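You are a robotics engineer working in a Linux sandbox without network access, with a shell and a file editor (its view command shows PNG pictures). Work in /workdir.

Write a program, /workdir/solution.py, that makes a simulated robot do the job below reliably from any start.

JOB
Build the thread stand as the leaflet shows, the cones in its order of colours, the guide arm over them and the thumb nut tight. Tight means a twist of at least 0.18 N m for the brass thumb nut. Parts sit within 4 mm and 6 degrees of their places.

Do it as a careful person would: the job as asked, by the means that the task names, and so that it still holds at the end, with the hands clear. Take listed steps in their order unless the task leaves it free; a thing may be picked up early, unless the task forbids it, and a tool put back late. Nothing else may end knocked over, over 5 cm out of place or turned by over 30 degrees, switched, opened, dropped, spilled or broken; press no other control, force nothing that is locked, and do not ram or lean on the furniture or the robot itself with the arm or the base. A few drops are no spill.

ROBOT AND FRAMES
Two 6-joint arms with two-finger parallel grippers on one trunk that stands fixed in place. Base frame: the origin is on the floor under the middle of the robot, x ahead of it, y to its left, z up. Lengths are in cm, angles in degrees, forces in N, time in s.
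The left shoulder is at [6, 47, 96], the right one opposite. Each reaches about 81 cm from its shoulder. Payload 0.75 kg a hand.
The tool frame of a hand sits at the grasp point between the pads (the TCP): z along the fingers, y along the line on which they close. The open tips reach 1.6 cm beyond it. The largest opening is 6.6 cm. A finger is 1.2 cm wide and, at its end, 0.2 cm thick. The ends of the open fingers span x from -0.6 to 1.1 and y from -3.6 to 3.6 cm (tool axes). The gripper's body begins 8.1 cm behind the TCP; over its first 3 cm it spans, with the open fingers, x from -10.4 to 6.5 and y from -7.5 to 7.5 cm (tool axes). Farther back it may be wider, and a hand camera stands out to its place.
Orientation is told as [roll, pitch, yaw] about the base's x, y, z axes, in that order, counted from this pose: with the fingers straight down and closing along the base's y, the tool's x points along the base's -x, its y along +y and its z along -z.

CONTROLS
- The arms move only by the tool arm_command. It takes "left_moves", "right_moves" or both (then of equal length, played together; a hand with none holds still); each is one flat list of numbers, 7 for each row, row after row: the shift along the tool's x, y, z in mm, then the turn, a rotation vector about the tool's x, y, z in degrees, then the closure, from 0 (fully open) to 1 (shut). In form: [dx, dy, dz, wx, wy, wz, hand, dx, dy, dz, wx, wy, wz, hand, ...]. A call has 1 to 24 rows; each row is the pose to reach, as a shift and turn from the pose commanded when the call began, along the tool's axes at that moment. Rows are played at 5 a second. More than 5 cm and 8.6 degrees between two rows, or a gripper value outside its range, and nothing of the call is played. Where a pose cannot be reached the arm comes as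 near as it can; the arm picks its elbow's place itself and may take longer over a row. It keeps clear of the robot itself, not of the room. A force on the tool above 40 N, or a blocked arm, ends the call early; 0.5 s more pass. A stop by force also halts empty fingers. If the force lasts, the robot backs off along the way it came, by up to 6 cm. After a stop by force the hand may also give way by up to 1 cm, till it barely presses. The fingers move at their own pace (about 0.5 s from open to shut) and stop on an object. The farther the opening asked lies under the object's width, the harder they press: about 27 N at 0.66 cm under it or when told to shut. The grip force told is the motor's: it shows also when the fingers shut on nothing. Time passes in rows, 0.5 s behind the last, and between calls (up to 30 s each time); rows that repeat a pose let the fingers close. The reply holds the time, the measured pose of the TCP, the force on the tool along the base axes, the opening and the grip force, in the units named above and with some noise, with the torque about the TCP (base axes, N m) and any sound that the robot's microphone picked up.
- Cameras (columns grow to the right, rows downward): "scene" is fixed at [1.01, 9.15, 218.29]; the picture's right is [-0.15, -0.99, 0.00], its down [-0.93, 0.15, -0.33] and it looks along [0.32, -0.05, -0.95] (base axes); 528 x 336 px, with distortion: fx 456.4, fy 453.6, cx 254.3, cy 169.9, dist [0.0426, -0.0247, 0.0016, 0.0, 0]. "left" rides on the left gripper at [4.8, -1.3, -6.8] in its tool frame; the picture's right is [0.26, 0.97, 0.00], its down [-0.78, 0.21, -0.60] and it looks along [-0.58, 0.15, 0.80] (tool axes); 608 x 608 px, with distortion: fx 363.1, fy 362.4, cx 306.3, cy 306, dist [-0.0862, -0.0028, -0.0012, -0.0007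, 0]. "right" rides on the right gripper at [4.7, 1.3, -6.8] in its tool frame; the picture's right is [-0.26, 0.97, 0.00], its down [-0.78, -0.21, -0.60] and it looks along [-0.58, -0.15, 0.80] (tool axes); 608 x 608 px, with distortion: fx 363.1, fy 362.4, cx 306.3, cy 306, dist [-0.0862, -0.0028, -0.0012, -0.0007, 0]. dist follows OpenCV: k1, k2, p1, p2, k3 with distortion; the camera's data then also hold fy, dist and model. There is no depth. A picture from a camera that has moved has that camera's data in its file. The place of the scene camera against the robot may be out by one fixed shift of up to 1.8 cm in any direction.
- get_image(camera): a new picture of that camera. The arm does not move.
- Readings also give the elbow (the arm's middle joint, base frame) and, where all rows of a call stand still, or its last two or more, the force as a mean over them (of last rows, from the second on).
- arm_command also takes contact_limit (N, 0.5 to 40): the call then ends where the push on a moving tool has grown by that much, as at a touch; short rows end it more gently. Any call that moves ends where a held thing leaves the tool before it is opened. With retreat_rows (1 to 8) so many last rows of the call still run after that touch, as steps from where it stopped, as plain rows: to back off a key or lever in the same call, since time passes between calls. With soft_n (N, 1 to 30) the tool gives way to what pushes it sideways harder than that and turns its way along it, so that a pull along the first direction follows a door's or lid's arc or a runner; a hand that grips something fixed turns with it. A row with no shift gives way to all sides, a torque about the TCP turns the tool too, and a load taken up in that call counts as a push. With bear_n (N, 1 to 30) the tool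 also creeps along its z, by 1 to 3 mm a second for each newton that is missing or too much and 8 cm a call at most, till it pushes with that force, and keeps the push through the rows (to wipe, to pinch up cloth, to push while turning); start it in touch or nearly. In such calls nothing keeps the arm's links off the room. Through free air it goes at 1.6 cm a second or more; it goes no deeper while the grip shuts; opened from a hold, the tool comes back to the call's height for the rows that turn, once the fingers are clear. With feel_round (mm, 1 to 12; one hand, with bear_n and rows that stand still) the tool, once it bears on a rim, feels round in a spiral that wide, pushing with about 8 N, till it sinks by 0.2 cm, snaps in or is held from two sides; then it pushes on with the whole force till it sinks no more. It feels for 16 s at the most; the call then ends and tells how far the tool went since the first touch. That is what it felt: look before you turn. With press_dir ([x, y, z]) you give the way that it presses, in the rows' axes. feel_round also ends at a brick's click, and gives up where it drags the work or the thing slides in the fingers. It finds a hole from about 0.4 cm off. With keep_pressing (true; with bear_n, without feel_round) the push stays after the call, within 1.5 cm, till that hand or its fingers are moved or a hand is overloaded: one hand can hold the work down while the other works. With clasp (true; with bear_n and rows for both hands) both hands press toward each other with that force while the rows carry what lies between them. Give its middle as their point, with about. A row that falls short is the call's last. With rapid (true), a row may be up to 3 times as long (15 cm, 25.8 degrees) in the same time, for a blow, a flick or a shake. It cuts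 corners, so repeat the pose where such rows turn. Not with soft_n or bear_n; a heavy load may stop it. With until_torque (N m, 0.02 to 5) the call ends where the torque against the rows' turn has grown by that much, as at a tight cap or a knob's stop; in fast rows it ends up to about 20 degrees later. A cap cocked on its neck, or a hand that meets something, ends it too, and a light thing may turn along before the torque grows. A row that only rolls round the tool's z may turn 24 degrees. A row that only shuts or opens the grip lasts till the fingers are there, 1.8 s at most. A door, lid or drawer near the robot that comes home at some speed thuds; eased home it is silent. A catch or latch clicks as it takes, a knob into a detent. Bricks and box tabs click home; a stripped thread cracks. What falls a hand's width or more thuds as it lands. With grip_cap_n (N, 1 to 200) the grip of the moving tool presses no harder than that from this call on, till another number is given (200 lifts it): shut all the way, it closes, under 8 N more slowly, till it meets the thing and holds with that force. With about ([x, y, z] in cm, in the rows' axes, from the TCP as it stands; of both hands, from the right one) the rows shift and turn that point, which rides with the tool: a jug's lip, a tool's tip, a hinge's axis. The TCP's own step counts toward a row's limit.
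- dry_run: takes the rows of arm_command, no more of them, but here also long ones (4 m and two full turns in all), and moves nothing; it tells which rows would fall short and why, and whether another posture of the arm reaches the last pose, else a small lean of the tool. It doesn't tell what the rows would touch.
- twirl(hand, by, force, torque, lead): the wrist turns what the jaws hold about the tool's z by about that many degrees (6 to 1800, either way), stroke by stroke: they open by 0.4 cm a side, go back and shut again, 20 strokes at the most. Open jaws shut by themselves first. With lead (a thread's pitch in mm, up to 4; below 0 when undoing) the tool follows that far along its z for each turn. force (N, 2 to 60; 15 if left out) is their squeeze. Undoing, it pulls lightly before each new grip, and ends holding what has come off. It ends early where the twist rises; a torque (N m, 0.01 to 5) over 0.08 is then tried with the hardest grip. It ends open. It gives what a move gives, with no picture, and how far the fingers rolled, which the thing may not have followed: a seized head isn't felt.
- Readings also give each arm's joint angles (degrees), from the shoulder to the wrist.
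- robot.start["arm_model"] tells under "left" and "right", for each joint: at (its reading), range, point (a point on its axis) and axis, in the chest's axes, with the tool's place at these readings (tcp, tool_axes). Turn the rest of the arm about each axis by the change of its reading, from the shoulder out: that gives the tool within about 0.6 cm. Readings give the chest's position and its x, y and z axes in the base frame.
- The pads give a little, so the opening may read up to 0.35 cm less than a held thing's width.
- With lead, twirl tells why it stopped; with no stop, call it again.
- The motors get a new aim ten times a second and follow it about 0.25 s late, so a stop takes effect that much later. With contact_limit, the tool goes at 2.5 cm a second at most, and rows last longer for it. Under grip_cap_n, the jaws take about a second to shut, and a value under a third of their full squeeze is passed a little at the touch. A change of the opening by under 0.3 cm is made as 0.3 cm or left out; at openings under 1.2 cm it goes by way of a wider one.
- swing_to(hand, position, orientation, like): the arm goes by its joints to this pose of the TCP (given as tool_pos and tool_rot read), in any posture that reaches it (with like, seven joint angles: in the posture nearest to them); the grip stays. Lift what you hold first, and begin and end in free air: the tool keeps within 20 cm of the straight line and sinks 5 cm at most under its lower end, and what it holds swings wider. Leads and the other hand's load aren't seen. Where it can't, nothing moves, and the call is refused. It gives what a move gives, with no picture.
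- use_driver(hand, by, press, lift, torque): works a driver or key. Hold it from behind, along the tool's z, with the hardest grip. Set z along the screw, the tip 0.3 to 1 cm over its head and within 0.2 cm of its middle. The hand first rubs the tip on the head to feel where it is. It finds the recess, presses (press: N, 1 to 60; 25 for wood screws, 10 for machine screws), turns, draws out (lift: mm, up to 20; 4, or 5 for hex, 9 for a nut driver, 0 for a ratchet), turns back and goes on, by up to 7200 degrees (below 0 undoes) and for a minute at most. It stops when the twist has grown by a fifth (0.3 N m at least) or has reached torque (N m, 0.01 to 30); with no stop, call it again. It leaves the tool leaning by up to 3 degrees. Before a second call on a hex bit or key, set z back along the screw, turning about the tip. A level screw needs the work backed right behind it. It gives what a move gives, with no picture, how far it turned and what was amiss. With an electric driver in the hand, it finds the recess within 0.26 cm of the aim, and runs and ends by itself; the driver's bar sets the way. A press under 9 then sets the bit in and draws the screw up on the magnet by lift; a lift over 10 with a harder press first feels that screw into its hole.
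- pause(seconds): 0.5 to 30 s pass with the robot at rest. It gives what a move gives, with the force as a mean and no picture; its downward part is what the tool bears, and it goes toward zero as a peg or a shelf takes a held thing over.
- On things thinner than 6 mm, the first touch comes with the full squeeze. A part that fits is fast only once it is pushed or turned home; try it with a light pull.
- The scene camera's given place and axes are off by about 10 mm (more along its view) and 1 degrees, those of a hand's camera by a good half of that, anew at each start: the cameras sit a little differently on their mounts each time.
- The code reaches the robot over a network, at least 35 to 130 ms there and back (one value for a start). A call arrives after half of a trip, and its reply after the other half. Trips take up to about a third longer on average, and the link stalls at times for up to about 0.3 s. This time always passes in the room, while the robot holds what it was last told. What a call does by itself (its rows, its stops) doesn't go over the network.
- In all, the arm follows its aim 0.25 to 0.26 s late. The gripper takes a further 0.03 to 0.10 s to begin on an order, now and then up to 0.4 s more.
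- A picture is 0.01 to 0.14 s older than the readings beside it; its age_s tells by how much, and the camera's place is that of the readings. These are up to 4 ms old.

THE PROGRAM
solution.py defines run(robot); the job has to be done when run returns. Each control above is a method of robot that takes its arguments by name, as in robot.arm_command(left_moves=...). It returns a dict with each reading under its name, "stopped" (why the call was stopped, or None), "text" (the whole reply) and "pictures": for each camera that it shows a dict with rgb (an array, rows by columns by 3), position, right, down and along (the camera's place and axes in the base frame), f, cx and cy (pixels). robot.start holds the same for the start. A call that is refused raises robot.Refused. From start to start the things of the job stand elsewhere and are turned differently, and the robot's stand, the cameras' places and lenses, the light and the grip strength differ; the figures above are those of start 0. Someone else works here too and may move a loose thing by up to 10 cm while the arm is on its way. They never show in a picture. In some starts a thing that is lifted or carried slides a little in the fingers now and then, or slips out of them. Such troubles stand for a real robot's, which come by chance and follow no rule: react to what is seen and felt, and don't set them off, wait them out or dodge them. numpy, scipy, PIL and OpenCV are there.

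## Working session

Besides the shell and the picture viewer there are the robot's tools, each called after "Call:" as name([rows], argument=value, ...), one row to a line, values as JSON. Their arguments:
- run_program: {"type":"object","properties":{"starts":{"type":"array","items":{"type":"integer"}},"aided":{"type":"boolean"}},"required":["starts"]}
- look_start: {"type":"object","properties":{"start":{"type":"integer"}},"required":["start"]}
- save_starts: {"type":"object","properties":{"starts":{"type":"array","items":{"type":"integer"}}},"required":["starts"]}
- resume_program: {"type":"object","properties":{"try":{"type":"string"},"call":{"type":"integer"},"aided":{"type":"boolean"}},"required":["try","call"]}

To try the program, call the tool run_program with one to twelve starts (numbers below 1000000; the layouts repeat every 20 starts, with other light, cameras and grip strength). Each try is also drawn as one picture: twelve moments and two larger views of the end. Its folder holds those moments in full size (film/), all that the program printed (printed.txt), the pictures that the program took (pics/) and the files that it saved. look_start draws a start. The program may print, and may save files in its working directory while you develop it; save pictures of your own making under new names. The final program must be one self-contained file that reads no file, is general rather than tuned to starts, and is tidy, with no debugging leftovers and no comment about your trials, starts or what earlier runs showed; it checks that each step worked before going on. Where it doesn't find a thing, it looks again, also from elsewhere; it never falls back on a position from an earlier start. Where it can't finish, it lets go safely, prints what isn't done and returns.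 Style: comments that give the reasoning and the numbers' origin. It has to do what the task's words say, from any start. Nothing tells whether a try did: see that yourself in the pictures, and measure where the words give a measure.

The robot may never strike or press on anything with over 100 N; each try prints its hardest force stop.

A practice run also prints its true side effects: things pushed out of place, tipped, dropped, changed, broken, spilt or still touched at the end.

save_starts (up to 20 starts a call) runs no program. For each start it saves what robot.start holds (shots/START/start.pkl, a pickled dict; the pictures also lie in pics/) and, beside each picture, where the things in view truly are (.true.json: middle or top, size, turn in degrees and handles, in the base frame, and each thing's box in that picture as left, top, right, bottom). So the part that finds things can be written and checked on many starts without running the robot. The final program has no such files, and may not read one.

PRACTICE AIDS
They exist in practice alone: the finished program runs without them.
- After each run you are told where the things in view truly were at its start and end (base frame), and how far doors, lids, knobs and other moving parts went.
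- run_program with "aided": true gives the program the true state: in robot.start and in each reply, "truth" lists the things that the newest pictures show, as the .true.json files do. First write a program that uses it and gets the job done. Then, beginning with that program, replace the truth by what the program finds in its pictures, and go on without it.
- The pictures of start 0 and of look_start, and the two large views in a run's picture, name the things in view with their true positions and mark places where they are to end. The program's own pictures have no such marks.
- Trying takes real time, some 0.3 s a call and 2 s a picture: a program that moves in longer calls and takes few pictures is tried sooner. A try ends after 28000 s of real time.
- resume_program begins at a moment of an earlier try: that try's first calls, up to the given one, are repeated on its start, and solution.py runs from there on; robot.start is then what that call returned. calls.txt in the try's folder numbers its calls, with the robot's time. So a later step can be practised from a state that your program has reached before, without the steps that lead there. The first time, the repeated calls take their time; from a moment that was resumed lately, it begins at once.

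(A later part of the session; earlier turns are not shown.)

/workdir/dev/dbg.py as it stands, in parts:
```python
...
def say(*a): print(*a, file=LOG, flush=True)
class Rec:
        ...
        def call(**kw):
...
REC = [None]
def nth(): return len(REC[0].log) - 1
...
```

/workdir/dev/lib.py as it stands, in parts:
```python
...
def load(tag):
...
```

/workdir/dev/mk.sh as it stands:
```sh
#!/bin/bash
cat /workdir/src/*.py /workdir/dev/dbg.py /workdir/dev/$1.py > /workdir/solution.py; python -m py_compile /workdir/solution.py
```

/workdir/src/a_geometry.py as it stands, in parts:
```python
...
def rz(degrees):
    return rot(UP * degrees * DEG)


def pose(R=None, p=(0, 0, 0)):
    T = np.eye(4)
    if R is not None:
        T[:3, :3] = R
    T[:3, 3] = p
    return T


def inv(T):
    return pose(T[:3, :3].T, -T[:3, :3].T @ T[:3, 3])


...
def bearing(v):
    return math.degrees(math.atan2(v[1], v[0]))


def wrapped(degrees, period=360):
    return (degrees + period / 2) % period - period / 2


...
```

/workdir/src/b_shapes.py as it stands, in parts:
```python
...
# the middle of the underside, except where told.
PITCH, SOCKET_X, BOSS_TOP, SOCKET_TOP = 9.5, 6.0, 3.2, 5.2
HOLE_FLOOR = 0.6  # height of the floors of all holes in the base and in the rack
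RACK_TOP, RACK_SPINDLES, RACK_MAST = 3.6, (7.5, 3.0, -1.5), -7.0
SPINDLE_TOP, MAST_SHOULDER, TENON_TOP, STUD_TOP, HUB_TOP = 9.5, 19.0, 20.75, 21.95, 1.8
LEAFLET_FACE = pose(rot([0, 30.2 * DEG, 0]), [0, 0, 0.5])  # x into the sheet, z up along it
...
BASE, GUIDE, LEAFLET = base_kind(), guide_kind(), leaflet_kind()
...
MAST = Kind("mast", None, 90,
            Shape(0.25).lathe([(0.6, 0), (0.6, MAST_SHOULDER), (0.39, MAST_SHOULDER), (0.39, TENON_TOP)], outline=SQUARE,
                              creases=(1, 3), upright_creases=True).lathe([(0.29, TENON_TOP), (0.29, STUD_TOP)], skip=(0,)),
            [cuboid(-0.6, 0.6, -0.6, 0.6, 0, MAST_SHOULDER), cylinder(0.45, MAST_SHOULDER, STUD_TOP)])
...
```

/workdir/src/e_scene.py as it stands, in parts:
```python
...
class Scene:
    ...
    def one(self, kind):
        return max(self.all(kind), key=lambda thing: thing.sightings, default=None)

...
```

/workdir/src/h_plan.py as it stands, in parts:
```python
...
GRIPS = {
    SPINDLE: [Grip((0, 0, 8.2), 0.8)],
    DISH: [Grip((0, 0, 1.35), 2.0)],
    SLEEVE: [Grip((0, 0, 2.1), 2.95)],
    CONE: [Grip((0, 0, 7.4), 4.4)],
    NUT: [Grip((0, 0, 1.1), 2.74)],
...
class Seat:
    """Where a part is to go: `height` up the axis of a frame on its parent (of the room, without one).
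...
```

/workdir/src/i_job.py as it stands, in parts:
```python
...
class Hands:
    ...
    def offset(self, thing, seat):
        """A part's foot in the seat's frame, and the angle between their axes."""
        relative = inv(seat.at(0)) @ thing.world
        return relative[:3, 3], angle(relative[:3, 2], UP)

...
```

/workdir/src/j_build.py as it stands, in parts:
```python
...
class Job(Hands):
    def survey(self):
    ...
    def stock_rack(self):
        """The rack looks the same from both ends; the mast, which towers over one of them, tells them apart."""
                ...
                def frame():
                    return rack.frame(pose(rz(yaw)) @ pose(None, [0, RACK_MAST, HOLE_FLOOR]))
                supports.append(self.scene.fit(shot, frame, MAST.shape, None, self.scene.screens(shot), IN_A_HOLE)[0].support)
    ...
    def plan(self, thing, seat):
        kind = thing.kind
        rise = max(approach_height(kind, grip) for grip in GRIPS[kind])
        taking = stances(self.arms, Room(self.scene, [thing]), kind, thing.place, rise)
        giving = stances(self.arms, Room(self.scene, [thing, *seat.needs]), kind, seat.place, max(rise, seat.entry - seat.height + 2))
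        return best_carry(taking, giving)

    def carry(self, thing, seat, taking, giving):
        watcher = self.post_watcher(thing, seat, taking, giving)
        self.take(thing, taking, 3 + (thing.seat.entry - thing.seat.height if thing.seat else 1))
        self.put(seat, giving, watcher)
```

```bash
cd /workdir; ls runs; wc runs/007_start9/dbg.txt; cut -c1-190 runs/007_start9/dbg.txt | sed -n 1,175p
```

```text
002_start11
003_start9
004_start0
004_start7
004_start9
005_start9
006_start23
006_start26
006_start32
006_start33
006_start35
006_start37
007_start9
  415  4886 28196 runs/007_start9/dbg.txt
   #1 line l z33.0 miss [-0.03  0.04  0.43] [-0.41 -0.32 -0.07] t2 F[-7.5, 9.4, -7.2] M[-0.17, -0.16, 0.06] w6.60 g0
   #2 line r z34.4 miss [0.02 0.02 0.37] [ 0.17 -0.08  0.02] t3 F[-4.5, -7.9, -4.8] M[0.14, -0.13, -0.02] w6.60 g0
   #3 swing r [ 39. -29. 113.   0.  95.  14.] miss [ 0.16  0.07 -0.11  0.1  -0.1   0.25]
   #4 swing l [ 53.  32.  39.   6. 114.  45.] miss [ 0.02 -0.12  0.41  0.21 -0.25  0.06]
    o1 l 
   #6 swing l [ 57.  13.  79. -14.  72.  47.] miss [-0.03  0.   -0.2   0.06  0.16  0.13]
    o2 l 
   #8 swing l [ 47. -11. 103.   1.  81.   9.] miss [ 0.04 -0.1  -0.14 -0.1  -0.28  0.26]
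    o3 l 
   #10 swing l [ 33.   0.  83.   9. 104.  42.] miss [ 0.01 -0.17  0.44  0.07 -0.39 -0.03]
    o4 l 
   #12 swing l [ 21.  25.  49.   3. 108.  24.] miss [-0.09 -0.01  0.23 -0.04  0.02 -0.12]
    o5 l 
   #14 swing l [ 31.  40.  27.  -8. 116. -56.] miss [ 0.08 -0.36  0.85 -0.12 -0.63  0.28]
    o6 l 
   #16 swing l [ 39. -29. 114.   2.  93.  16.] miss [ 0.06  0.1  -0.24  0.07  0.01  0.06]
   #17 swing r [ 53.  32.  39.   6. 114.  45.] miss [-0.05 -0.45  0.69  0.06 -0.45 -0.16]
    o7 r 
   #19 swing r [ 57.  13.  79. -16.  75.  51.] miss [ 0.    0.08 -0.02 -0.1   0.01  0.28]
    o8 r 
   #21 swing r [ 47. -11. 103.  -2.  84.  11.] miss [ 0.04  0.21 -0.31  0.08  0.14 -0.03]
    o9 r 
   #23 swing r [ 33.   0.  83.   6. 106.  44.] miss [ 0.08  0.05 -0.01 -0.05  0.03 -0.22]
    o10 r 
   #25 swing r [ 21.  25.  50.   0. 111.  26.] miss [-0.07  0.08 -0.09 -0.03  0.18  0.07]
    o11 r 
   #27 swing r [ 31.  39.  28. -11. 118. -54.] miss [ 0.01 -0.1   0.15 -0.22  0.04 -0.05]
    o12 r 
   #29 swing r [ 39. -29. 114.  -1.  95.  18.] miss [-0.06  0.09 -0.04  0.15 -0.03 -0.02]
   #30 swing r [ 55. -19. 140. -47.  39.  81.] miss [-0.03  0.09 -0.   -0.03  0.01  0.17]
   #30 open r 6.6 t49 F[0.7, -1.2, 3.0] M[-0.11, 0.07, -0.11] w6.60 g0
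    o13 r 
   #32 swing l [  22.   12.  129.   71.   29. -109.] miss [-0.08  0.14 -0.05  0.2   0.2  -0.27]
   #32 open l 6.6 t53 F[2.3, 0.4, 3.2] M[-0.1, 0.14, -0.15] w6.60 g0
TAKE #32 spin22 [ 50.01 -19.5    0.6 ] right tilt 28 heading 19 grip [0.  0.  8.2] cost 0.6 cpu 22
   #33 swing r [ 35.  22.  99. -15.  33.  29.] miss [ 0.16 -0.06  0.1  -0.47  0.18  0.51]
   #34 open r 2.3 t56 F[-0.5, 0.0, 2.6] M[-0.09, 0.18, -0.03] w2.32 g0
    o14 r 
   #36 line r z12.4 miss [ 0.1   0.05 -0.01] [ 0.07  0.15 -0.04] t58 F[0.4, 0.6, 3.4] M[-0.08, 0.16, -0.06] w2.32 g0
    o15 r 
   #38 line r z9.8 miss [ 0.01 -0.01  0.03] [ 0.   -0.05 -0.16] t60 F[0.6, 1.0, 2.5] M[-0.16, 0.18, -0.03] w2.32 g0
    o16 r 
   #40 open r 0.0 t62 F[0.8, 0.9, 7.5] M[-0.17, 0.27, -0.08] w0.64 g33
   #41 line r z15.8 miss [0.04 0.05 0.03] [ 0.26 -0.26 -0.12] t65 F[-0.6, 0.0, -5.2] M[0.12, -0.14, 0.05] w0.64 g33
    o17 r +spin22 0.71/0.00/6/0.7
   held [0.29 0.03 0.92] pitch 28.0 roll 0.0 sd [0.04 0.04 0.07]
PUT #42 [44.21  9.94  0.59] heading 56 cost 0.5 watcher True
   #43 swing r [45. 38. 58. -7. 57. 15.] miss [ 0.11  0.04  0.24 -0.2  -0.16  0.31]
   #44 swing r [56. 60. 30. -1. 63.  4.] miss [ 0.1   0.62 -1.02 -0.06  0.87  0.2 ]
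    o18 r +spin22 0.67/0.00/4/0.7
    o19 l +spin22 0.71/0.00/2/0.5
   held [0.27 0.04 0.91] pitch 28.3 roll 0.1 sd [0.04 0.04 0.06]
   #47 line r z12.8 miss [0.2  0.05 0.06] [ 0.12 -0.26  0.01] t72 F[11.9, 17.5, -2.0] M[-0.17, 0.16, 0.0] w0.64 g33
   #48 line r z12.8 miss [-0.01  0.08  0.23] [0.02 0.09 0.02] t73 F[-2.0, -3.1, 1.2] M[-0.14, 0.16, -0.04] w0.64 g33
   #49 line r z12.8 miss [0.01 0.12 0.26] [0.11 0.03 0.03] t74 F[-4.4, -5.9, -1.7] M[0.14, -0.07, 0.0] w0.64 g34
    o20 r +spin22 0.63/0.00/3/0.3
    o21 l +spin22 0.67/0.00/1/0.0
   held [0.27 0.04 0.92] pitch 28.3 roll 0.0 sd [0.04 0.04 0.05]
   offset [ 0.04 -0.08  3.38] lean 0.0 yaw 0.0 entry 3.20 height 0.60
   #52 line r z12.8 miss [0.11 0.09 0.29] [ 0.26 -0.01 -0.17] t76 F[-6.0, -10.6, -0.2] M[0.08, -0.05, 0.0] w0.64 g33
   #53 line r z12.8 miss [0.14 0.15 0.09] [ 0.34 -0.26 -0.05] t77 F[-11.0, -14.5, 0.4] M[0.12, -0.16, 0.05] w0.64 g33
   #54 line r z12.8 miss [0.15 0.21 0.24] [ 0.38 -0.33  0.12] t78 F[2.8, 4.5, -3.1] M[-0.01, 0.04, -0.01] w0.64 g33
    o22 r +spin22 0.65/0.00/2/0.2
    o23 l +spin22 0.68/0.00/1/0.1
   held [0.27 0.04 0.92] pitch 28.3 roll -0.0 sd [0.04 0.04 0.05]
   offset [-0.09 -0.15  3.42] lean 0.4 yaw 0.0 entry 3.20 height 0.60
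   #57 line r z12.8 miss [-0.14 -0.06 -0.23] [-0.2   0.34  0.03] t81 F[-0.9, -0.9, -4.4] M[0.15, -0.01, -0.05] w0.64 g33
   #58 line r z12.8 miss [0.12 0.09 0.09] [ 0.15 -0.07 -0.3 ] t82 F[1.1, 1.2, 1.6] M[-0.09, 0.02, 0.01] w0.64 g33
   #59 line r z12.8 miss [0.03 0.05 0.14] [ 0.01 -0.07  0.15] t83 F[1.4, 1.9, 2.3] M[-0.15, 0.15, 0.0] w0.64 g33
    o24 r +spin22 0.64/0.00/2/0.2
    o25 l +spin22 0.70/0.00/1/0.3
   held [0.26 0.04 0.93] pitch 28.4 roll 0.0 sd [0.04 0.04 0.05]
   offset [ 0.02 -0.01  3.48] lean 0.0 yaw -0.0 entry 3.20 height 0.60
   #62 line r z11.5 miss [ 0.01 -0.04 -0.09] [ 0.03  0.09 -0.06] t86 F[0.5, 0.1, 3.0] M[-0.16, 0.09, -0.03] w0.64 g33
    o26 r +spin22 0.65/0.00/5/0.4
    o27 l +spin22 0.69/0.00/2/0.7
   held [0.27 0.03 0.92] pitch 28.8 roll -0.2 sd [0.06 0.04 0.06]
   offset [0.01 0.04 2.33] lean 0.3 yaw 0.0 entry 3.20 height 0.60
   #65 line r z9.6 miss [-0.04 -0.14 -0.58] [-0.11  0.15 -0.04] t89 F[0.5, -0.8, 5.7] M[-0.28, 0.25, 0.01] w0.64 g33
    o28 r +spin22 0.64/0.00/5/0.3
    o29 l +spin22 0.67/0.00/2/0.8
   held [0.27 0.03 0.91] pitch 29.5 roll -0.2 sd [0.08 0.04 0.06]
   #68 open r 2.3 t92 F[-5.3, -8.2, 1.6] M[-0.05, -0.09, 0.06] w2.24 g0
   #69 line r z14.3 miss [-0.06 -0.02 -0.08] [ 0.12 -0.03  0.04] t93 F[0.5, 2.1, -5.0] M[0.16, -0.11, -0.04] w2.24 g0
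    o30 r 
    o31 l 
   offset [-0.02 -0.    0.83] lean 0.7 yaw -0.0 entry 3.20 height 0.60
   #72 swing r [ 39. -29. 114.  -1.  96.  18.] miss [ 0.1   0.37 -0.73 -0.01 -0.    0.03]
   #73 swing l [ 23.  20. 102.  53.  51. -99.] miss [-0.02  0.2   0.11  0.08 -0.02  0.12]
   #74 swing l [  24.   40.   79.   45.   63. -105.] miss [-0.04 -0.19  0.67  0.25 -0.54 -0.38]
   #74 open l 6.6 t102 F[-10.5, 4.9, 0.3] M[-0.03, -0.18, 0.21] w6.60 g0
TAKE #74 spin23 [ 50.07 -24.01   0.61] right tilt 10 heading 53 grip [0.  0.  8.2] cost 0.2 cpu 37
   #75 swing r [ 26.  27.  86.   4.  59. -25.] miss [ 0.04 -0.03  0.01 -0.    0.16  0.29]
   #75 open r 2.3 t104 F[-7.0, -2.4, 0.1] M[-0.11, 0.17, 0.03] w2.24 g0
    o32 r 
   #77 line r z12.5 miss [-0.17 -0.04 -0.22] [0.06 0.15 0.11] t106 F[0.1, 0.2, 3.6] M[-0.14, 0.18, 0.02] w2.24 g0
    o33 r 
   #79 line r z9.9 miss [-0.17  0.03 -0.16] [0.07 0.12 0.25] t108 F[0.2, 1.6, 3.5] M[-0.11, 0.18, 0.04] w2.24 g0
   #80 line r z9.9 miss [-0.15 -0.1  -0.16] [-0.28  0.19 -0.27] t109 F[8.3, 3.6, -2.1] M[-0.13, 0.18, 0.03] w2.24 g0
   #81 line r z9.9 miss [-0.16 -0.06 -0.16] [-0.13  0.22  0.17] t110 F[2.2, 1.3, -2.4] M[0.04, -0.02, -0.02] w2.24 g0
   #82 line r z9.9 miss [-0.15 -0.07 -0.19] [-0.1   0.27  0.07] t111 F[4.1, 2.1, -3.4] M[0.09, -0.04, -0.03] w2.24 g0
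    o34 r 
   #84 line r z9.9 miss [-0.17 -0.03 -0.21] [-0.09  0.28 -0.12] t113 F[1.8, 1.8, -2.7] M[0.05, -0.03, 0.0] w2.24 g0
   #85 line r z9.9 miss [0.03 0.07 0.16] [ 0.16  0.02 -0.21] t114 F[-3.4, -1.2, 1.4] M[0.11, -0.15, -0.03] w2.24 g0
   #86 open r 0.0 t116 F[1.4, 0.3, 7.1] M[-0.15, 0.27, -0.02] w0.64 g33
   #87 line r z15.7 miss [ 0.03 -0.08  0.08] [-0.06  0.06 -0.3 ] t118 F[0.4, -0.2, -4.0] M[0.1, -0.15, 0.01] w0.64 g33
    o35 r +spin23 0.62/0.00/6/0.9
   held [0.25 0.04 0.87] pitch 10.2 roll 0.2 sd [0.05 0.04 0.08]
PUT #88 [44.35  0.45  0.61] heading 51 cost 0.1 watcher True
   #89 swing r [51. 53. 40. -1. 78.  4.] miss [ 0.06  0.06 -0.05  0.02 -0.12 -0.05]
    o36 r -dish4 0.40/0.19/1/0.4 +spin23 0.47/0.00/4/1.0
    o37 l +spin23 0.68/0.00/2/0.7
   held [0.28 0.02 0.84] pitch 10.4 roll 0.0 sd [0.05 0.04 0.06]
   #92 line r z12.7 miss [ 0.1  -0.08  0.1 ] [-0.21 -0.16  0.03] t124 F[10.7, 13.4, -1.5] M[-0.12, 0.18, -0.01] w0.64 g33
   #93 line r z12.7 miss [ 0.07 -0.1   0.06] [-0.16 -0.07 -0.04] t125 F[-10.5, -12.1, -1.1] M[0.18, -0.08, 0.0] w0.64 g33
   #94 line r z12.7 miss [-0.15 -0.13 -0.28] [-0.44  0.33 -0.01] t126 F[12.2, 15.3, -0.5] M[-0.11, 0.16, 0.02] w0.64 g33
    o38 r -dish4 0.40/0.21/1/0.4 +spin23 0.46/0.00/2/0.5
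    o39 l +spin23 0.70/0.00/1/0.9
   held [0.29 0.02 0.82] pitch 10.1 roll 0.1 sd [0.05 0.04 0.06]
   offset [0.23 0.2  3.92] lean 0.9 yaw 0.0 entry 3.20 height 0.60
   #97 line r z12.7 miss [-0.18 -0.16 -0.14] [-0.23  0.27  0.01] t129 F[-3.8, -3.5, 1.1] M[-0.08, 0.01, 0.0] w0.64 g33
   #98 line r z12.7 miss [-0.19 -0.19 -0.48] [-0.28  0.22  0.07] t130 F[7.2, 8.6, -1.0] M[-0.02, -0.09, 0.0] w0.64 g33
   #99 line r z12.7 miss [-0.19 -0.18 -0.49] [-0.28  0.22  0.07] t131 F[6.5, 8.1, -1.5] M[-0.03, -0.1, 0.01] w0.64 g33
    o40 r -dish4 0.41/0.16/1/0.3 +spin23 0.45/0.00/2/0.5
    o41 l +spin23 0.68/0.00/1/0.8
   held [0.3  0.02 0.81] pitch 10.0 roll 0.0 sd [0.05 0.04 0.05]
   offset [0.25 0.22 4.13] lean 0.5 yaw 0.0 entry 3.20 height 0.60
   #102 line r z12.7 miss [-0.1  -0.17 -0.47] [-0.33  0.13 -0.12] t134 F[9.6, 12.5, 0.7] M[-0.12, 0.08, -0.03] w0.64 g33
   #103 line r z12.7 miss [0.08 0.07 0.13] [ 0.2   0.   -0.16] t135 F[3.5, 4.7, -2.6] M[0.13, -0.07, 0.03] w0.64 g33
   #104 line r z12.7 miss [-0.01 -0.04 -0.02] [-0.01  0.19 -0.06] t136 F[11.1, 12.7, -1.3] M[-0.22, 0.07, 0.01] w0.64 g33
    o42 r +spin23 0.50/0.00/2/0.6
    o43 l +spin23 0.66/0.00/1/0.5
   held [0.3  0.01 0.79] pitch 10.0 roll -0.0 sd [0.04 0.04 0.05]
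   offset [0.08 0.08 3.68] lean 0.2 yaw 0.0 entry 3.20 height 0.60
   #107 line r z12.7 miss [-0.01  0.09 -0.02] [ 0.01 -0.    0.06] t139 F[8.3, 9.7, -1.2] M[0.03, -0.1, -0.01] w0.64 g32
   #108 line r z12.7 miss [0.1  0.18 0.14] [ 0.17 -0.18  0.06] t140 F[-5.8, -7.1, 0.4] M[-0.2, 0.09, 0.01] w0.64 g33
   #109 line r z12.7 miss [0.09 0.17 0.14] [ 0.17 -0.17  0.05] t141 F[-5.2, -7.7, -0.3] M[-0.18, 0.08, 0.01] w0.64 g33
    o44 r +spin23 0.47/0.00/2/0.3
    o45 l +spin23 0.66/0.00/1/0.7
   held [0.31 0.01 0.8 ] pitch 9.9 roll 0.0 sd [0.04 0.04 0.05]
   offset [-0.03 -0.12  3.47] lean 0.1 yaw -0.0 entry 3.20 height 0.60
   #112 line r z12.7 miss [-0.01 -0.   -0.04] [ 0.05 -0.06  0.04] t144 F[-10.2, -12.6, -0.3] M[0.17, -0.08, 0.03] w0.64 g33
    o46 r +spin23 0.48/0.00/2/0.5
    o47 l +spin23 0.66/0.00/1/0.7
   held [0.31 0.01 0.79] pitch 9.9 roll -0.0 sd [0.04 0.04 0.05]
   offset [0.07 0.05 3.69] lean 0.1 yaw -0.0 entry 3.20 height 0.60
   #115 line r z11.3 miss [0.02 0.02 0.02] [-0.18  0.12  0.12] t148 F[3.5, 3.3, 2.8] M[-0.06, 0.12, 0.02] w0.64 g33
    o48 r +spin23 0.47/0.00/5/0.3
    o49 l +spin23 0.69/0.00/2/0.7
   held [0.32 0.02 0.77] pitch 9.5 roll 0.0 sd [0.09 0.04 0.08]
   offset [0.04 0.06 2.28] lean 0.7 yaw 0.0 entry 3.20 height 0.60
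   #118 line r z9.4 miss [-0.14 -0.2  -0.66] [-0.59  0.49 -0.06] t151 F[0.3, 0.8, 5.8] M[-0.26, 0.23, -0.04] w0.66 g33
    o50 r +spin23 0.49/0.00/5/0.8
    o51 l +spin23 0.66/0.00/2/0.8
   held [0.32 0.02 0.72] pitch 10.3 roll 0.3 sd [0.1  0.04 0.09]
   #121 open r 2.3 t154 F[-2.0, -2.9, 2.1] M[-0.15, 0.01, 0.01] w2.26 g0
   #122 line r z14.5 miss [0.02 0.08 0.51] [ 0.33 -0.09  0.05] t156 F[2.8, 3.8, -4.3] M[0.06, -0.1, 0.01] w2.26 g0
    o52 r 
    o53 l 
   offset [0.05 0.07 0.97] lean 0.3 yaw -0.0 entry 3.20 height 0.60
   #125 swing r [ 39. -29. 114.  -2.  95.  18.] miss [ 0.05  0.22 -0.1  -0.08 -0.21 -0.01]
   #126 swing l [ 47.  18. 114. -87. -21.  75.] miss [ 0.03 -0.08  0.04  0.4   0.19 -0.48]
   #127 swing l [ 47.  30. 115. -51. -26.  37.] miss [ 0.11  0.03 -0.02 -0.07  0.02 -0.11]
   #127 open l 6.6 t167 F[2.0, -2.0, 2.4] M[0.25, -0.03, 0.07] w6.60 g0
TAKE #127 spin24 [ 50.09 -28.6    0.6 ] right tilt 20 heading -27 grip [0.  0.  8.2] cost 0.9 cpu 58
   #128 swing r [ 30.  23.  95. -22.  53.  72.] miss [ 0.06 -0.33  0.47  0.06 -0.    0.04]
   #128 open r 2.3 t169 F[-6.4, -3.2, 0.7] M[-0.07, 0.17, -0.07] w2.26 g0
    o54 r 
   #130 line r z12.4 miss [ 0.12  0.02 -0.06] [ 0.1  -0.28 -0.2 ] t170 F[-0.9, 0.4, 2.7] M[-0.08, 0.17, -0.1] w2.26 g0
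    o55 r 
   #132 line r z9.8 miss [-0.03 -0.02 -0.03] [-0.15 -0.02  0.  ] t172 F[0.8, 1.4, 3.5] M[-0.09, 0.15, -0.1] w2.26 g0
    o56 r 
   #134 open r 0.0 t174 F[-1.5, -0.6, 5.5] M[0.11, 0.1, -0.02] w0.68 g32
   #135 line r z15.8 miss [ 0.17 -0.    0.3 ] [-0.17 -0.22 -0.16] t176 F[1.5, 0.5, -4.8] M[0.11, -0.16, 0.05] w0.68 g33
    o57 r +spin24 0.72/0.00/6/1.0
```

View /workdir/start0/pics/000_scene.png

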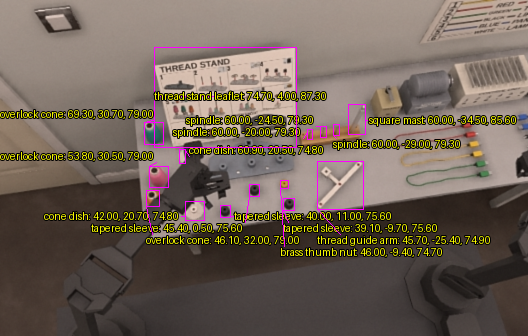

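```bash
cd /workdir; cut -c1-170 runs/007_start9/dbg.txt | sed -n 235,415p | grep -v '^    o[0-9]* [lr] $'
```

```text
   held [ 0.13 -0.02  1.19] pitch 10.4 roll 2.5 sd [0.03 0.03 0.04]
   offset [ 0.02 -0.06 10.04] lean 0.1 yaw 0.0 entry 9.50 height 2.60
   #183 line l z13.5 miss [-0.05  0.05 -0.08] [ 0.2   0.3  -0.04] t232 F[13.5, -15.9, 0.4] M[0.18, 0.2, 0.02] w1.84 g33
   #184 line l z13.5 miss [ 0.04  0.02 -0.02] [ 0.1   0.08 -0.1 ] t233 F[-8.6, 10.4, -0.7] M[-0.16, -0.15, -0.01] w1.84 g33
    o84 l +dish5 0.60/0.34/3/0.2
    o85 r -dish5 0.42/0.10/1/1.2
    o86 l +dish5 0.59/0.35/13/0.1
    o87 r -dish5 0.42/0.09/1/1.3
    o88 l +dish5 0.59/0.32/31/0.2
    o89 r -dish5 0.41/0.08/1/1.3
   held [ 0.12 -0.01  1.19] pitch 10.3 roll 2.6 sd [0.03 0.03 0.04]
   offset [ 0.08 -0.06  9.98] lean 0.4 yaw 0.0 entry 9.50 height 2.60
   #191 line l z13.5 miss [ 0.01 -0.03  0.01] [-0.22  0.28  0.19] t239 F[-9.3, 12.0, -2.4] M[-0.23, -0.1, 0.0] w1.84 g33
   #192 line l z13.5 miss [ 0.07 -0.04  0.17] [-0.14 -0.17 -0.04] t240 F[-11.4, 12.2, -1.3] M[-0.17, -0.21, -0.02] w1.84 g34
   #193 line l z13.5 miss [-0.01 -0.15 -0.01] [-0.27 -0.15 -0.16] t241 F[-2.8, 2.6, -5.7] M[-0.24, -0.12, -0.01] w1.84 g33
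    o90 l +dish5 0.60/0.29/3/0.4
    o91 r -dish5 0.38/0.06/1/0.9
    o92 l +dish5 0.59/0.35/13/0.1
    o93 r -dish5 0.38/0.07/1/0.9
    o94 l +dish5 0.61/0.35/31/0.9
    o95 r -dish5 0.38/-0.06/1/0.9
   held [ 0.12 -0.01  1.21] pitch 8.4 roll 4.7 sd [0.03 0.03 0.04]
   offset [ 0.12  0.   10.16] lean 2.8 yaw 0.0 entry 9.50 height 2.60
   #200 line l z13.5 miss [-0.03 -0.06  0.06] [ 0.12  0.09 -0.09] t246 F[-11.9, 15.1, -2.9] M[-0.2, -0.1, 0.01] w1.84 g33
   #201 line l z13.5 miss [-0.03  0.04  0.07] [0.05 0.17 0.16] t248 F[-11.2, 15.0, -2.2] M[-0.22, -0.11, -0.01] w1.84 g33
   #202 line l z13.5 miss [ 0.   -0.01 -0.06] [-0.25 -0.09 -0.06] t248 F[-12.3, 15.1, -1.4] M[-0.17, -0.18, -0.03] w1.84 g33
    o96 l +dish5 0.61/0.33/3/0.3
    o97 r -dish5 0.39/-0.04/1/0.8
    o98 l +dish5 0.60/0.30/13/0.3
    o99 r -dish5 0.40/-0.05/1/0.8
    o100 l +dish5 0.60/0.30/30/0.1
    o101 r -dish5 0.41/-0.06/1/0.6
   held [ 0.12 -0.01  1.2 ] pitch 8.4 roll 5.0 sd [0.03 0.03 0.04]
   offset [ 0.1  -0.01 10.05] lean 0.3 yaw 0.0 entry 9.50 height 2.60
   #209 line l z13.5 miss [ 0.    0.03 -0.01] [ 0.17  0.02 -0.03] t254 F[12.1, -14.4, 0.8] M[0.11, 0.17, 0.0] w1.84 g33
    o102 l +dish5 0.60/0.33/3/0.3
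    o103 r -dish5 0.42/-0.03/1/0.8
    o104 l +dish5 0.61/0.33/13/0.2
    o105 r -dish5 0.41/-0.02/1/0.5
    o106 l +dish5 0.61/0.31/30/0.1
    o107 r -dish5 0.42/-0.01/1/0.6
   held [ 0.12 -0.01  1.21] pitch 8.2 roll 4.8 sd [0.03 0.03 0.04]
   offset [ 0.05 -0.07  9.98] lean 0.4 yaw -0.0 entry 9.50 height 2.60
   #216 line l z12.2 miss [ 0.1   0.15 -0.05] [0.34 0.13 0.16] t261 F[4.3, -4.1, 3.3] M[0.25, 0.15, 0.0] w1.84 g33
    o108 l +dish5 0.61/0.34/5/0.6
    o109 r -dish5 0.39/-0.08/1/1.1
    o110 l +dish5 0.61/0.34/13/0.3
    o111 r -dish5 0.38/-0.07/1/1.1
    o112 l +dish5 0.61/0.35/30/0.3
    o113 r -dish5 0.36/-0.08/1/0.7
   held [ 0.13 -0.    1.18] pitch 9.8 roll 4.5 sd [0.03 0.03 0.04]
   offset [-0.09 -0.09  8.56] lean 1.3 yaw 0.0 entry 9.50 height 2.60
   #223 line l z5.9 miss [-0.03  0.02 -0.28] [ 0.2   0.13 -0.06] t268 F[3.4, -4.7, 4.4] M[0.17, 0.15, 0.05] w1.84 g33
    o114 l +dish5 0.57/0.38/5/1.0
    o115 r -dish5 0.41/0.03/1/0.6
   held [0.12 0.01 1.22] pitch 9.6 roll 4.3 sd [0.03 0.03 0.04]
   #226 open l 3.5 t270 F[2.7, -4.6, 3.9] M[0.22, 0.14, 0.02] w3.52 g0
   #227 line l z14.8 miss [0.09 0.04 0.11] [ 0.12 -0.39 -0.1 ] t273 F[-2.6, 3.3, -4.9] M[-0.19, -0.19, 0.02] w3.52 g0
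   offset [0.01 0.03 2.33] lean 0.9 yaw -0.0 entry 9.50 height 2.60
   #230 swing r [ 25.  35.  72.  39.  75. -94.] miss [-0.03 -0.22  0.54  0.3  -0.43  0.09]
   #230 open r 6.6 t280 F[-10.0, -3.7, -0.1] M[0.04, -0.09, -0.13] w6.60 g0
TAKE #230 slee9 [31.97 -2.57 -0.01] left tilt 10 heading -62 grip [0.  0.  2.1] cost 0.1 cpu 111
   #231 swing l [57. 44. 51. -1. 72.  3.] miss [ 0.   -0.18  0.   -0.14 -0.14  0.23]
   #232 swing l [62. 44. 70.  1. 54.  2.] miss [-0.05 -0.01 -0.29  0.12  0.29 -0.25]
   #233 open l 4.5 t283 F[6.5, -11.8, -2.1] M[0.26, 0.07, -0.04] w4.42 g0
   #235 line l z5.5 miss [ 0.05 -0.04  0.06] [-0.11  0.02  0.13] t285 F[-2.8, 5.7, 1.5] M[-0.22, -0.11, -0.04] w4.42 g0
   #237 line l z3.1 miss [ 0.04  0.04 -0.07] [-0.1  -0.07 -0.1 ] t288 F[-0.1, -0.7, 2.2] M[0.29, 0.08, -0.03] w4.42 g0
   #239 open l 0.0 t290 F[-3.1, 6.3, 4.9] M[-0.02, 0.09, 0.0] w2.78 g33
   #240 line l z7.1 miss [ 0.02 -0.03 -0.  ] [ 0.04 -0.02  0.  ] t292 F[1.4, -3.1, -3.1] M[0.09, 0.01, 0.03] w2.78 g34
    o121 l +slee9 0.74/0.71/5/0.7
   held [ 0.38 -0.03  0.99] pitch 9.9 roll 0.1 sd [0.04 0.03 0.05]
PUT #241 [44.32  0.4   5.21] heading -51 cost 0.1 watcher True
   #242 swing l [56. 34. 50.  2. 84.  2.] miss [ 0.01  0.08 -0.01  0.01 -0.01 -0.14]
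   #243 swing l [50. 51. 41.  2. 76.  2.] miss [-0.   -0.23  0.45 -0.06  0.19 -0.18]
    o122 l +slee9 0.68/0.69/4/0.2
    o123 r +slee9 0.74/0.99/1/0.4
   held [ 0.39 -0.03  0.98] pitch 9.8 roll 0.2 sd [0.03 0.03 0.04]
   #246 line l z14.1 miss [-0.03  0.02 -0.14] [0.07 0.24 0.19] t298 F[-0.8, 0.9, 2.3] M[0.15, 0.19, -0.03] w2.78 g33
   #247 line l z14.1 miss [-0.03  0.02 -0.06] [ 0.11  0.19 -0.03] t299 F[-5.5, 6.4, -0.7] M[-0.19, -0.15, -0.01] w2.78 g33
    o124 l +slee9 0.68/0.70/2/0.2
    o125 r +slee9 0.74/0.97/1/0.2
   held [ 0.39 -0.03  0.97] pitch 9.8 roll 0.2 sd [0.03 0.03 0.04]
   offset [ 0.1  -0.06 10.  ] lean 0.3 yaw -0.0 entry 9.50 height 4.20
   #250 line l z14.1 miss [-0.02 -0.06 -0.04] [ 0.11 -0.01 -0.11] t302 F[11.4, -14.4, -0.8] M[0.07, 0.03, 0.0] w2.78 g33
   #251 line l z14.1 miss [ 0.04 -0.12  0.14] [-0.11  0.06 -0.06] t303 F[-11.8, 14.9, -1.9] M[-0.21, -0.14, 0.01] w2.78 g33
   #252 line l z14.1 miss [0.03 0.01 0.14] [0.12 0.13 0.26] t304 F[5.0, -5.6, 3.3] M[0.25, 0.13, 0.01] w2.78 g33
    o126 l +slee9 0.69/0.69/2/0.1
    o127 r +slee9 0.71/0.99/1/0.1
   held [ 0.39 -0.03  0.97] pitch 9.8 roll 0.2 sd [0.03 0.03 0.04]
   offset [ 0.01 -0.05  9.81] lean 0.3 yaw 0.0 entry 9.50 height 4.20
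   #255 line l z12.7 miss [ 0.03  0.11 -0.09] [0.02 0.06 0.39] t307 F[0.5, -0.8, 3.1] M[0.21, 0.2, 0.02] w2.78 g33
    o128 l +slee9 0.69/0.66/5/0.3
    o129 r +slee9 0.70/0.84/1/0.4
   held [ 0.39 -0.03  0.97] pitch 9.8 roll 0.1 sd [0.03 0.03 0.04]
   offset [ 0.04 -0.11  8.67] lean 0.2 yaw 0.0 entry 9.50 height 4.20
   #258 line l z8.1 miss [-0.09  0.08 -0.19] [0.13 0.23 0.08] t310 F[2.2, -3.0, 8.0] M[0.26, 0.21, -0.05] w2.72 g33
    o130 l +slee9 0.70/0.81/5/2.6 +spin23 0.52/0.00/2/4.1
    o131 r +slee9 0.70/0.96/1/1.4
   held [ 0.46 -0.04  1.27] pitch 10.6 roll 0.1 sd [0.04 0.03 0.05]
   #261 open l 4.5 t313 F[0.1, 0.3, 2.6] M[0.15, 0.16, -0.03] w4.42 g0
   #262 line l z15.5 miss [-0.08  0.02  0.05] [ 0.11 -0.   -0.01] t315 F[-2.7, 1.9, -5.1] M[-0.24, -0.16, -0.01] w4.42 g0
   offset [ 0.05 -0.02  3.73] lean 0.3 yaw -0.0 entry 9.50 height 4.20
   #265 swing r [ 25.  34.  68.  38.  79. -90.] miss [-0.1   0.18  0.   -0.03  0.06  0.23]
   #266 swing r [  29.   28.   93.   61.   55. -100.] miss [-0.05  0.2  -0.25 -0.43  0.04  0.11]
   #267 swing r [  29.   32.   94.   65.   53. -107.] miss [-0.03 -0.2   0.15 -0.15 -0.2  -0.2 ]
   #267 open r 6.6 t323 F[1.0, 0.2, 2.8] M[0.03, 0.09, 0.16] w6.60 g0
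TAKE #267 cone3 [41.71 30.84 -0.  ] left tilt 10 heading -24 grip [0.  0.  7.4] cost 0.1 cpu 126
   #268 swing l [ 24.   9. 114.   2.  45.   2.] miss [-0.02  0.13 -0.53 -0.03  0.11 -0.08]
   #269 open l 5.9 t327 F[7.5, -3.9, -1.4] M[0.06, 0.07, 0.01] w5.92 g0
   #271 line l z12.3 miss [-0.24  0.09 -0.18] [ 0.1   0.41 -0.11] t329 F[1.6, -1.0, 3.2] M[0.1, 0.22, -0.02] w5.92 g0
   #273 line l z8.4 miss [-0.04 -0.05 -0.04] [0.02 0.19 0.07] t332 F[1.3, -1.4, 4.3] M[0.11, 0.24, 0.03] w5.92 g0
   #275 open l 0.0 t334 F[-2.5, 1.6, 3.6] M[-0.12, -0.18, 0.0] w4.32 g33
   #276 line l z12.5 miss [ 0.27 -0.13  0.27] [-0.07 -0.24 -0.07] t336 F[-1.0, 0.9, -6.7] M[-0.12, -0.19, 0.01] w4.32 g33
    o137 l +cone3 0.74/0.59/8/0.4
   held [ 0.36 -0.01  1.  ] pitch 10.3 roll 0.2 sd [0.05 0.05 0.05]
PUT #277 [44.32  0.37  3.89] heading -51 cost 0.3 watcher True
   #278 swing l [37. 30. 65.  2. 72.  2.] miss [-0.11  0.03  0.37  0.14 -0.   -0.08]
   #279 swing l [51. 52. 28.  2. 88.  2.] miss [ 0.05  0.64 -0.69 -0.01  0.68 -0.1 ]
    o138 l +cone3 0.73/0.66/7/0.2
    o139 r +cone3 0.72/0.65/3/0.8
   held [ 0.38 -0.01  1.  ] pitch 10.2 roll 0.2 sd [0.05 0.04 0.05]
   #282 line l z19.4 miss [ 0.18 -0.03  0.01] [-0.06 -0.11  0.1 ] t343 F[15.3, -17.3, 2.2] M[0.25, 0.13, 0.0] w4.32 g33
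   #283 line l z19.4 miss [ 0.07 -0.05  0.25] [-0.25 -0.11  0.1 ] t344 F[-13.8, 15.7, -4.7] M[-0.26, -0.14, 0.02] w4.32 g33
   #284 line l z19.4 miss [-0.08 -0.05 -0.11] [0.17 0.01 0.11] t346 F[14.6, -17.4, 1.9] M[0.23, 0.15, 0.01] w4.32 g33
    o140 l +cone3 0.72/0.65/6/0.3
    o141 r +cone3 0.70/0.61/2/0.9
   held [ 0.38 -0.02  1.01] pitch 10.2 roll 0.2 sd [0.04 0.04 0.04]
   offset [ 0.15 -0.   10.08] lean 0.3 yaw 0.0 entry 9.50 height 2.85
   #287 line l z19.4 miss [ 0.07 -0.11  0.07] [-0.17 -0.26  0.08] t348 F[-12.4, 15.2, -5.3] M[-0.15, -0.17, 0.0] w4.32 g33
   #288 line l z19.4 miss [-0.07  0.12 -0.05] [0.18 0.05 0.09] t350 F[14.8, -16.8, 1.6] M[0.21, 0.14, -0.01] w4.32 g33
   #289 line l z19.4 miss [-0.06  0.11 -0.05] [0.18 0.05 0.1 ] t351 F[13.8, -16.4, 2.5] M[0.04, 0.04, -0.04] w4.32 g33
    o142 l +cone3 0.72/0.66/6/0.3
    o143 r +cone3 0.71/0.59/2/0.8
   held [ 0.38 -0.02  1.02] pitch 10.2 roll 0.2 sd [0.04 0.04 0.04]
   offset [ 0.1  -0.13  9.97] lean 0.2 yaw 0.0 entry 9.50 height 2.85
   #292 line l z19.5 miss [-0.01  0.1  -0.1 ] [0.18 0.06 0.16] t354 F[6.4, -7.7, -1.3] M[-0.07, -0.04, 0.0] w4.32 g33
   #293 line l z19.5 miss [-0.01  0.12 -0.11] [0.18 0.07 0.16] t354 F[13.4, -16.1, 2.5] M[0.19, 0.14, -0.03] w4.32 g33
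   #294 line l z19.5 miss [ 0.    0.12 -0.12] [0.18 0.06 0.16] t356 F[12.2, -12.9, 1.1] M[0.18, 0.1, 0.01] w4.32 g33
    o144 l +cone3 0.72/0.65/6/0.4
    o145 r +cone3 0.71/0.60/2/0.3
   held [ 0.38 -0.03  1.02] pitch 10.2 roll 0.2 sd [0.04 0.04 0.04]
   offset [ 0.07 -0.13 10.05] lean 0.3 yaw -0.0 entry 9.50 height 2.85
   #297 line l z19.5 miss [ 0.04  0.12 -0.14] [0.19 0.06 0.17] t358 F[10.6, -11.8, 1.5] M[0.16, 0.15, 0.02] w4.32 g33
   #298 line l z19.5 miss [-0.    0.08 -0.14] [0.19 0.05 0.08] t359 F[7.7, -9.9, 0.6] M[0.12, 0.07, 0.04] w4.32 g33
   #299 line l z19.5 miss [-0.01  0.07 -0.17] [0.19 0.06 0.07] t360 F[7.2, -9.9, 1.5] M[0.15, 0.09, 0.04] w4.32 g33
    o146 l +cone3 0.72/0.66/6/0.3
    o147 r +cone3 0.70/0.61/2/0.5
   held [ 0.38 -0.03  1.01] pitch 10.2 roll 0.2 sd [0.04 0.04 0.04]
   offset [ 0.09 -0.1  10.1 ] lean 0.3 yaw -0.0 entry 9.50 height 2.85
   #302 line l z19.4 miss [ 0.03 -0.    0.16] [-0.14 -0.21  0.06] t363 F[4.9, -5.7, 4.0] M[0.21, 0.19, 0.0] w4.32 g34
   #303 line l z19.4 miss [ 0.06 -0.04  0.01] [-0.19 -0.17  0.05] t364 F[7.6, -8.9, -0.2] M[0.06, 0.02, -0.05] w4.32 g34
   #304 line l z19.4 miss [ 0.07 -0.04 -0.02] [-0.19 -0.16  0.13] t365 F[8.8, -9.2, 0.0] M[0.05, 0.03, -0.02] w4.32 g33
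    o148 l +cone3 0.72/0.66/6/0.3
    o149 r +cone3 0.71/0.60/2/0.9
   held [ 0.39 -0.03  1.02] pitch 10.2 roll 0.2 sd [0.04 0.04 0.04]
   offset [-0.01  0.03  9.95] lean 0.2 yaw 0.0 entry 9.50 height 2.85
   #307 line l z18.1 miss [ 0.01 -0.02  0.27] [-0.38 -0.31  0.11] t369 F[15.7, -18.1, 1.4] M[0.23, 0.15, -0.02] w4.32 g33
    o150 l +cone3 0.72/0.66/7/0.2
    o151 r +cone3 0.70/0.55/2/0.8
   held [ 0.38 -0.03  1.02] pitch 10.2 roll 0.2 sd [0.05 0.04 0.05]
   offset [ 0.03 -0.04  8.32] lean 0.4 yaw -0.0 entry 9.50 height 2.85
   #310 line l z12.1 miss [ 0.11 -0.04  0.12] [-0.19 -0.28  0.13] t373 F[4.6, -4.7, 1.5] M[0.18, 0.23, -0.02] w4.32 g33
    o152 l +cone3 0.71/0.66/8/0.2
    o153 r +cone3 0.76/0.65/2/0.8
   held [ 0.36 -0.04  1.01] pitch 10.3 roll 0.2 sd [0.05 0.04 0.05]
   #313 open l 5.9 t376 F[4.9, -5.6, 2.6] M[0.25, 0.14, -0.05] w5.92 g0
   #314 line l z20.5 miss [ 0.12 -0.02 -0.05] [-0.02  0.24  0.08] t378 F[-12.7, 15.7, -4.6] M[-0.21, -0.09, 0.02] w5.92 g0
   offset [-0.11  0.07  2.51] lean 0.5 yaw -0.0 entry 9.50 height 2.85
END calls 316 pics 155 cpu 144
```

```bash
cd /workdir; python - <<'E'
import re
p='src/b_shapes.py'; s=open(p).read()
s=s.replace('''PITCH, SOCKET_X, BOSS_TOP, SOCKET_TOP = 9.5, 6.0, 3.2, 5.2
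HOLE_FLOOR = 0.6  # height of the floors of all holes in the base and in the rack
RACK_TOP, RACK_SPINDLES, RACK_MAST = 3.6, (7.5, 3.0, -1.5), -7.0
''','''PITCH, SOCKET_X, PLATE_TOP, BOSS_TOP, SOCKET_TOP = 9.5, 6.0, 1.0, 3.2, 5.2  # the base's holes end on its plate
RACK_FLOOR, RACK_TOP, RACK_SPINDLES, RACK_MAST = 0.6, 3.6, (7.5, 3.0, -1.5), -7.0
''')
open(p,'w').write(s)
p='src/j_build.py'; s=open(p).read().replace('HOLE_FLOOR','RACK_FLOOR'); open(p,'w').write(s)
p='src/d_belief.py'; s=open(p).read(); s=re.sub(r'STANDING = .*\n','',s); open(p,'w').write(s)
E
cat >> dev/dbg.py <<'E'
class _P(pickle.Pickler):
    def persistent_id(self, o):
        if isinstance(o, Kind): return ("kind", [k for k, v in globals().items() if v is o and k.isupper()][0])
        if isinstance(o, Grip):
            for k, gs in GRIPS.items():
                if o in gs: return ("grip", self.persistent_id(k)[1], gs.index(o))
        if isinstance(o, Rec): return ("robot",)
        if isinstance(o, type) and o.__module__ == __name__: return ("cls", o.__name__)
class _U(pickle.Unpickler):
    def persistent_load(self, p):
        return REC[0] if p[0] == "robot" else GRIPS[globals()[p[1]]][p[2]] if p[0] == "grip" else globals()[p[1]]
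def checkpoint(name, *objs):
    with open("ck_%s.pkl" % name, "wb") as f: _P(f).dump(objs)
    say("CHECKPOINT", name, "call", nth()); print("checkpoint", name, nth())
def restore(path): return _U(open(path, "rb")).load()
E
cat > dev/m2.py <<'E'
def main(robot):
    job = Job(robot); job.survey(); job.stock_rack(); sc = job.scene; base = sc.one(BASE)
    job.call("pause", seconds=0.5); checkpoint("survey", job)
    mast = sc.one(MAST); seat = Seat(base, pose(None, [SOCKET_X, 0, 0]), PLATE_TOP, SOCKET_TOP)
    c, a, b = job.plan(mast, seat); job.carry(mast, seat, a, b); job.offset(mast, seat)
    yaw = bearing((inv(base.place) @ mast.place)[:3, 0]); mast.place = mast.place @ pose(rz(wrapped(yaw, 90) - yaw))
    job.call("pause", seconds=0.5); checkpoint("mast", job)
    guide = sc.one(GUIDE); seat = Seat(mast, np.eye(4), MAST_SHOULDER, STUD_TOP)
    c, a, b = job.plan(guide, seat); job.carry(guide, seat, a, b); job.offset(guide, seat)
    job.call("pause", seconds=0.5); checkpoint("guide", job)
E
cd dev; ./mk.sh m2; head -5 ../runs/007_start9/calls.txt; tail -3 ../runs/007_start9/calls.txt
```

```text
1 1.8 s arm_command
2 3.0 s arm_command
3 4.8 s swing_to
4 6.0 s swing_to
5 6.1 s get_image
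314 378.3 s arm_command
315 378.4 s get_image
316 378.4 s get_image
```

Call:
run_program(starts=[9], aided=true)

```text
start 9: the program ran to its end; ended at 127 s after 109 calls; force stops 0; side effects: none; picture: runs/008_start9/film.png
truly, at the start (base frame, cm): spindle middle [50.0, -20.0, 79.3], turned -90.0 degrees; cone dish middle [32.4, 20.4, 74.8], turned -57.0 degrees; tapered sleeve middle [36.9, 10.9, 75.6], turned 67.0 degrees; overlock cone middle [42.1, 30.5, 79.0], turned -79.0 degrees; spindle middle [50.0, -24.5, 79.3], turned -90.0 degrees; cone dish middle [42.2, 21.3, 74.8], turned -19.0 degrees; tapered sleeve middle [32.1, -2.9, 75.6], turned -77.0 degrees; overlock cone middle [52.7, 32.5, 79.0], turned 60.0 degrees; spindle middle [50.0, -29.0, 79.3], turned -90.0 degrees; cone dish middle [50.9, 20.5, 74.8], turned -90.0 degrees; tapered sleeve middle [36.0, -10.1, 75.6], turned 17.0 degrees; overlock cone middle [30.5, 31.8, 79.0], turned -91.0 degrees; square mast middle [50.0, -34.5, 85.6], turned -90.0 degrees; thread guide arm middle [38.2, -25.5, 74.9], turned 84.0 degrees; brass thumb nut middle [29.6, 8.5, 74.7], turned -142.0 degrees; thread stand leaflet middle [64.7, 4.0, 87.3], turned -90.0 degrees
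truly, at the end (base frame, cm): spindle middle [50.0, -20.0, 79.3], turned -90.0 degrees; cone dish middle [32.4, 20.4, 74.8], turned -57.0 degrees; tapered sleeve middle [36.9, 10.9, 75.6], turned 67.0 degrees; overlock cone middle [42.1, 30.5, 79.0], turned -79.0 degrees; spindle middle [50.0, -24.5, 79.3], turned -90.0 degrees; cone dish middle [42.2, 21.3, 74.8], turned -19.0 degrees; tapered sleeve middle [32.1, -2.9, 75.6], turned -77.0 degrees; overlock cone middle [52.7, 32.5, 79.0], turned 60.0 degrees; cone dish middle [50.9, 20.5, 74.8], turned -90.0 degrees; tapered sleeve middle [36.0, -10.1, 75.6], turned 17.0 degrees; overlock cone middle [30.5, 31.8, 79.0], turned -91.0 degrees; square mast middle [50.5, 0.0, 86.0], turned 0.0 degrees; thread guide arm middle [38.2, -25.5, 74.9], turned 84.0 degrees; brass thumb nut middle [29.6, 8.5, 74.7], turned -142.0 degrees; thread stand leaflet middle [64.7, 4.0, 87.3], turned -90.0 degrees
truly, parts that move: light switch rocker turns from -7 (shut) to 7 (open) degrees: 7 at the start, 7 to 7 on the way, 7 at the end
checkpoint survey 32
checkpoint mast 102
                  ~~~~~~~~~^^^^^^^^^^^^^^^^^^^
  File "solution.py", line 1634, in carry
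    self.take(thing, taking, 3 + (thing.seat.entry - thing.seat.height if thing.seat else 1))
    ~~~~~~~~~^^^^^^^^^^^^^^^^^^^^^^^^^^^^^^^^^^^^^^^^^^^^^^^^^^^^^^^^^^^^^^^^^^^^^^^^^^^^^^^^
  File "solution.py", line 1668, in g
    try: r = f(self, *a, **k)
             ~^^^^^^^^^^^^^^^
  File "solution.py", line 1495, in take
    check(0.15)
    ~~~~~^^^^^^
  File "solution.py", line 1490, in check
    raise Trouble(f"the {kind.name} isn't where it was")
<run_path>.Trouble: the guide arm isn't where it was
```

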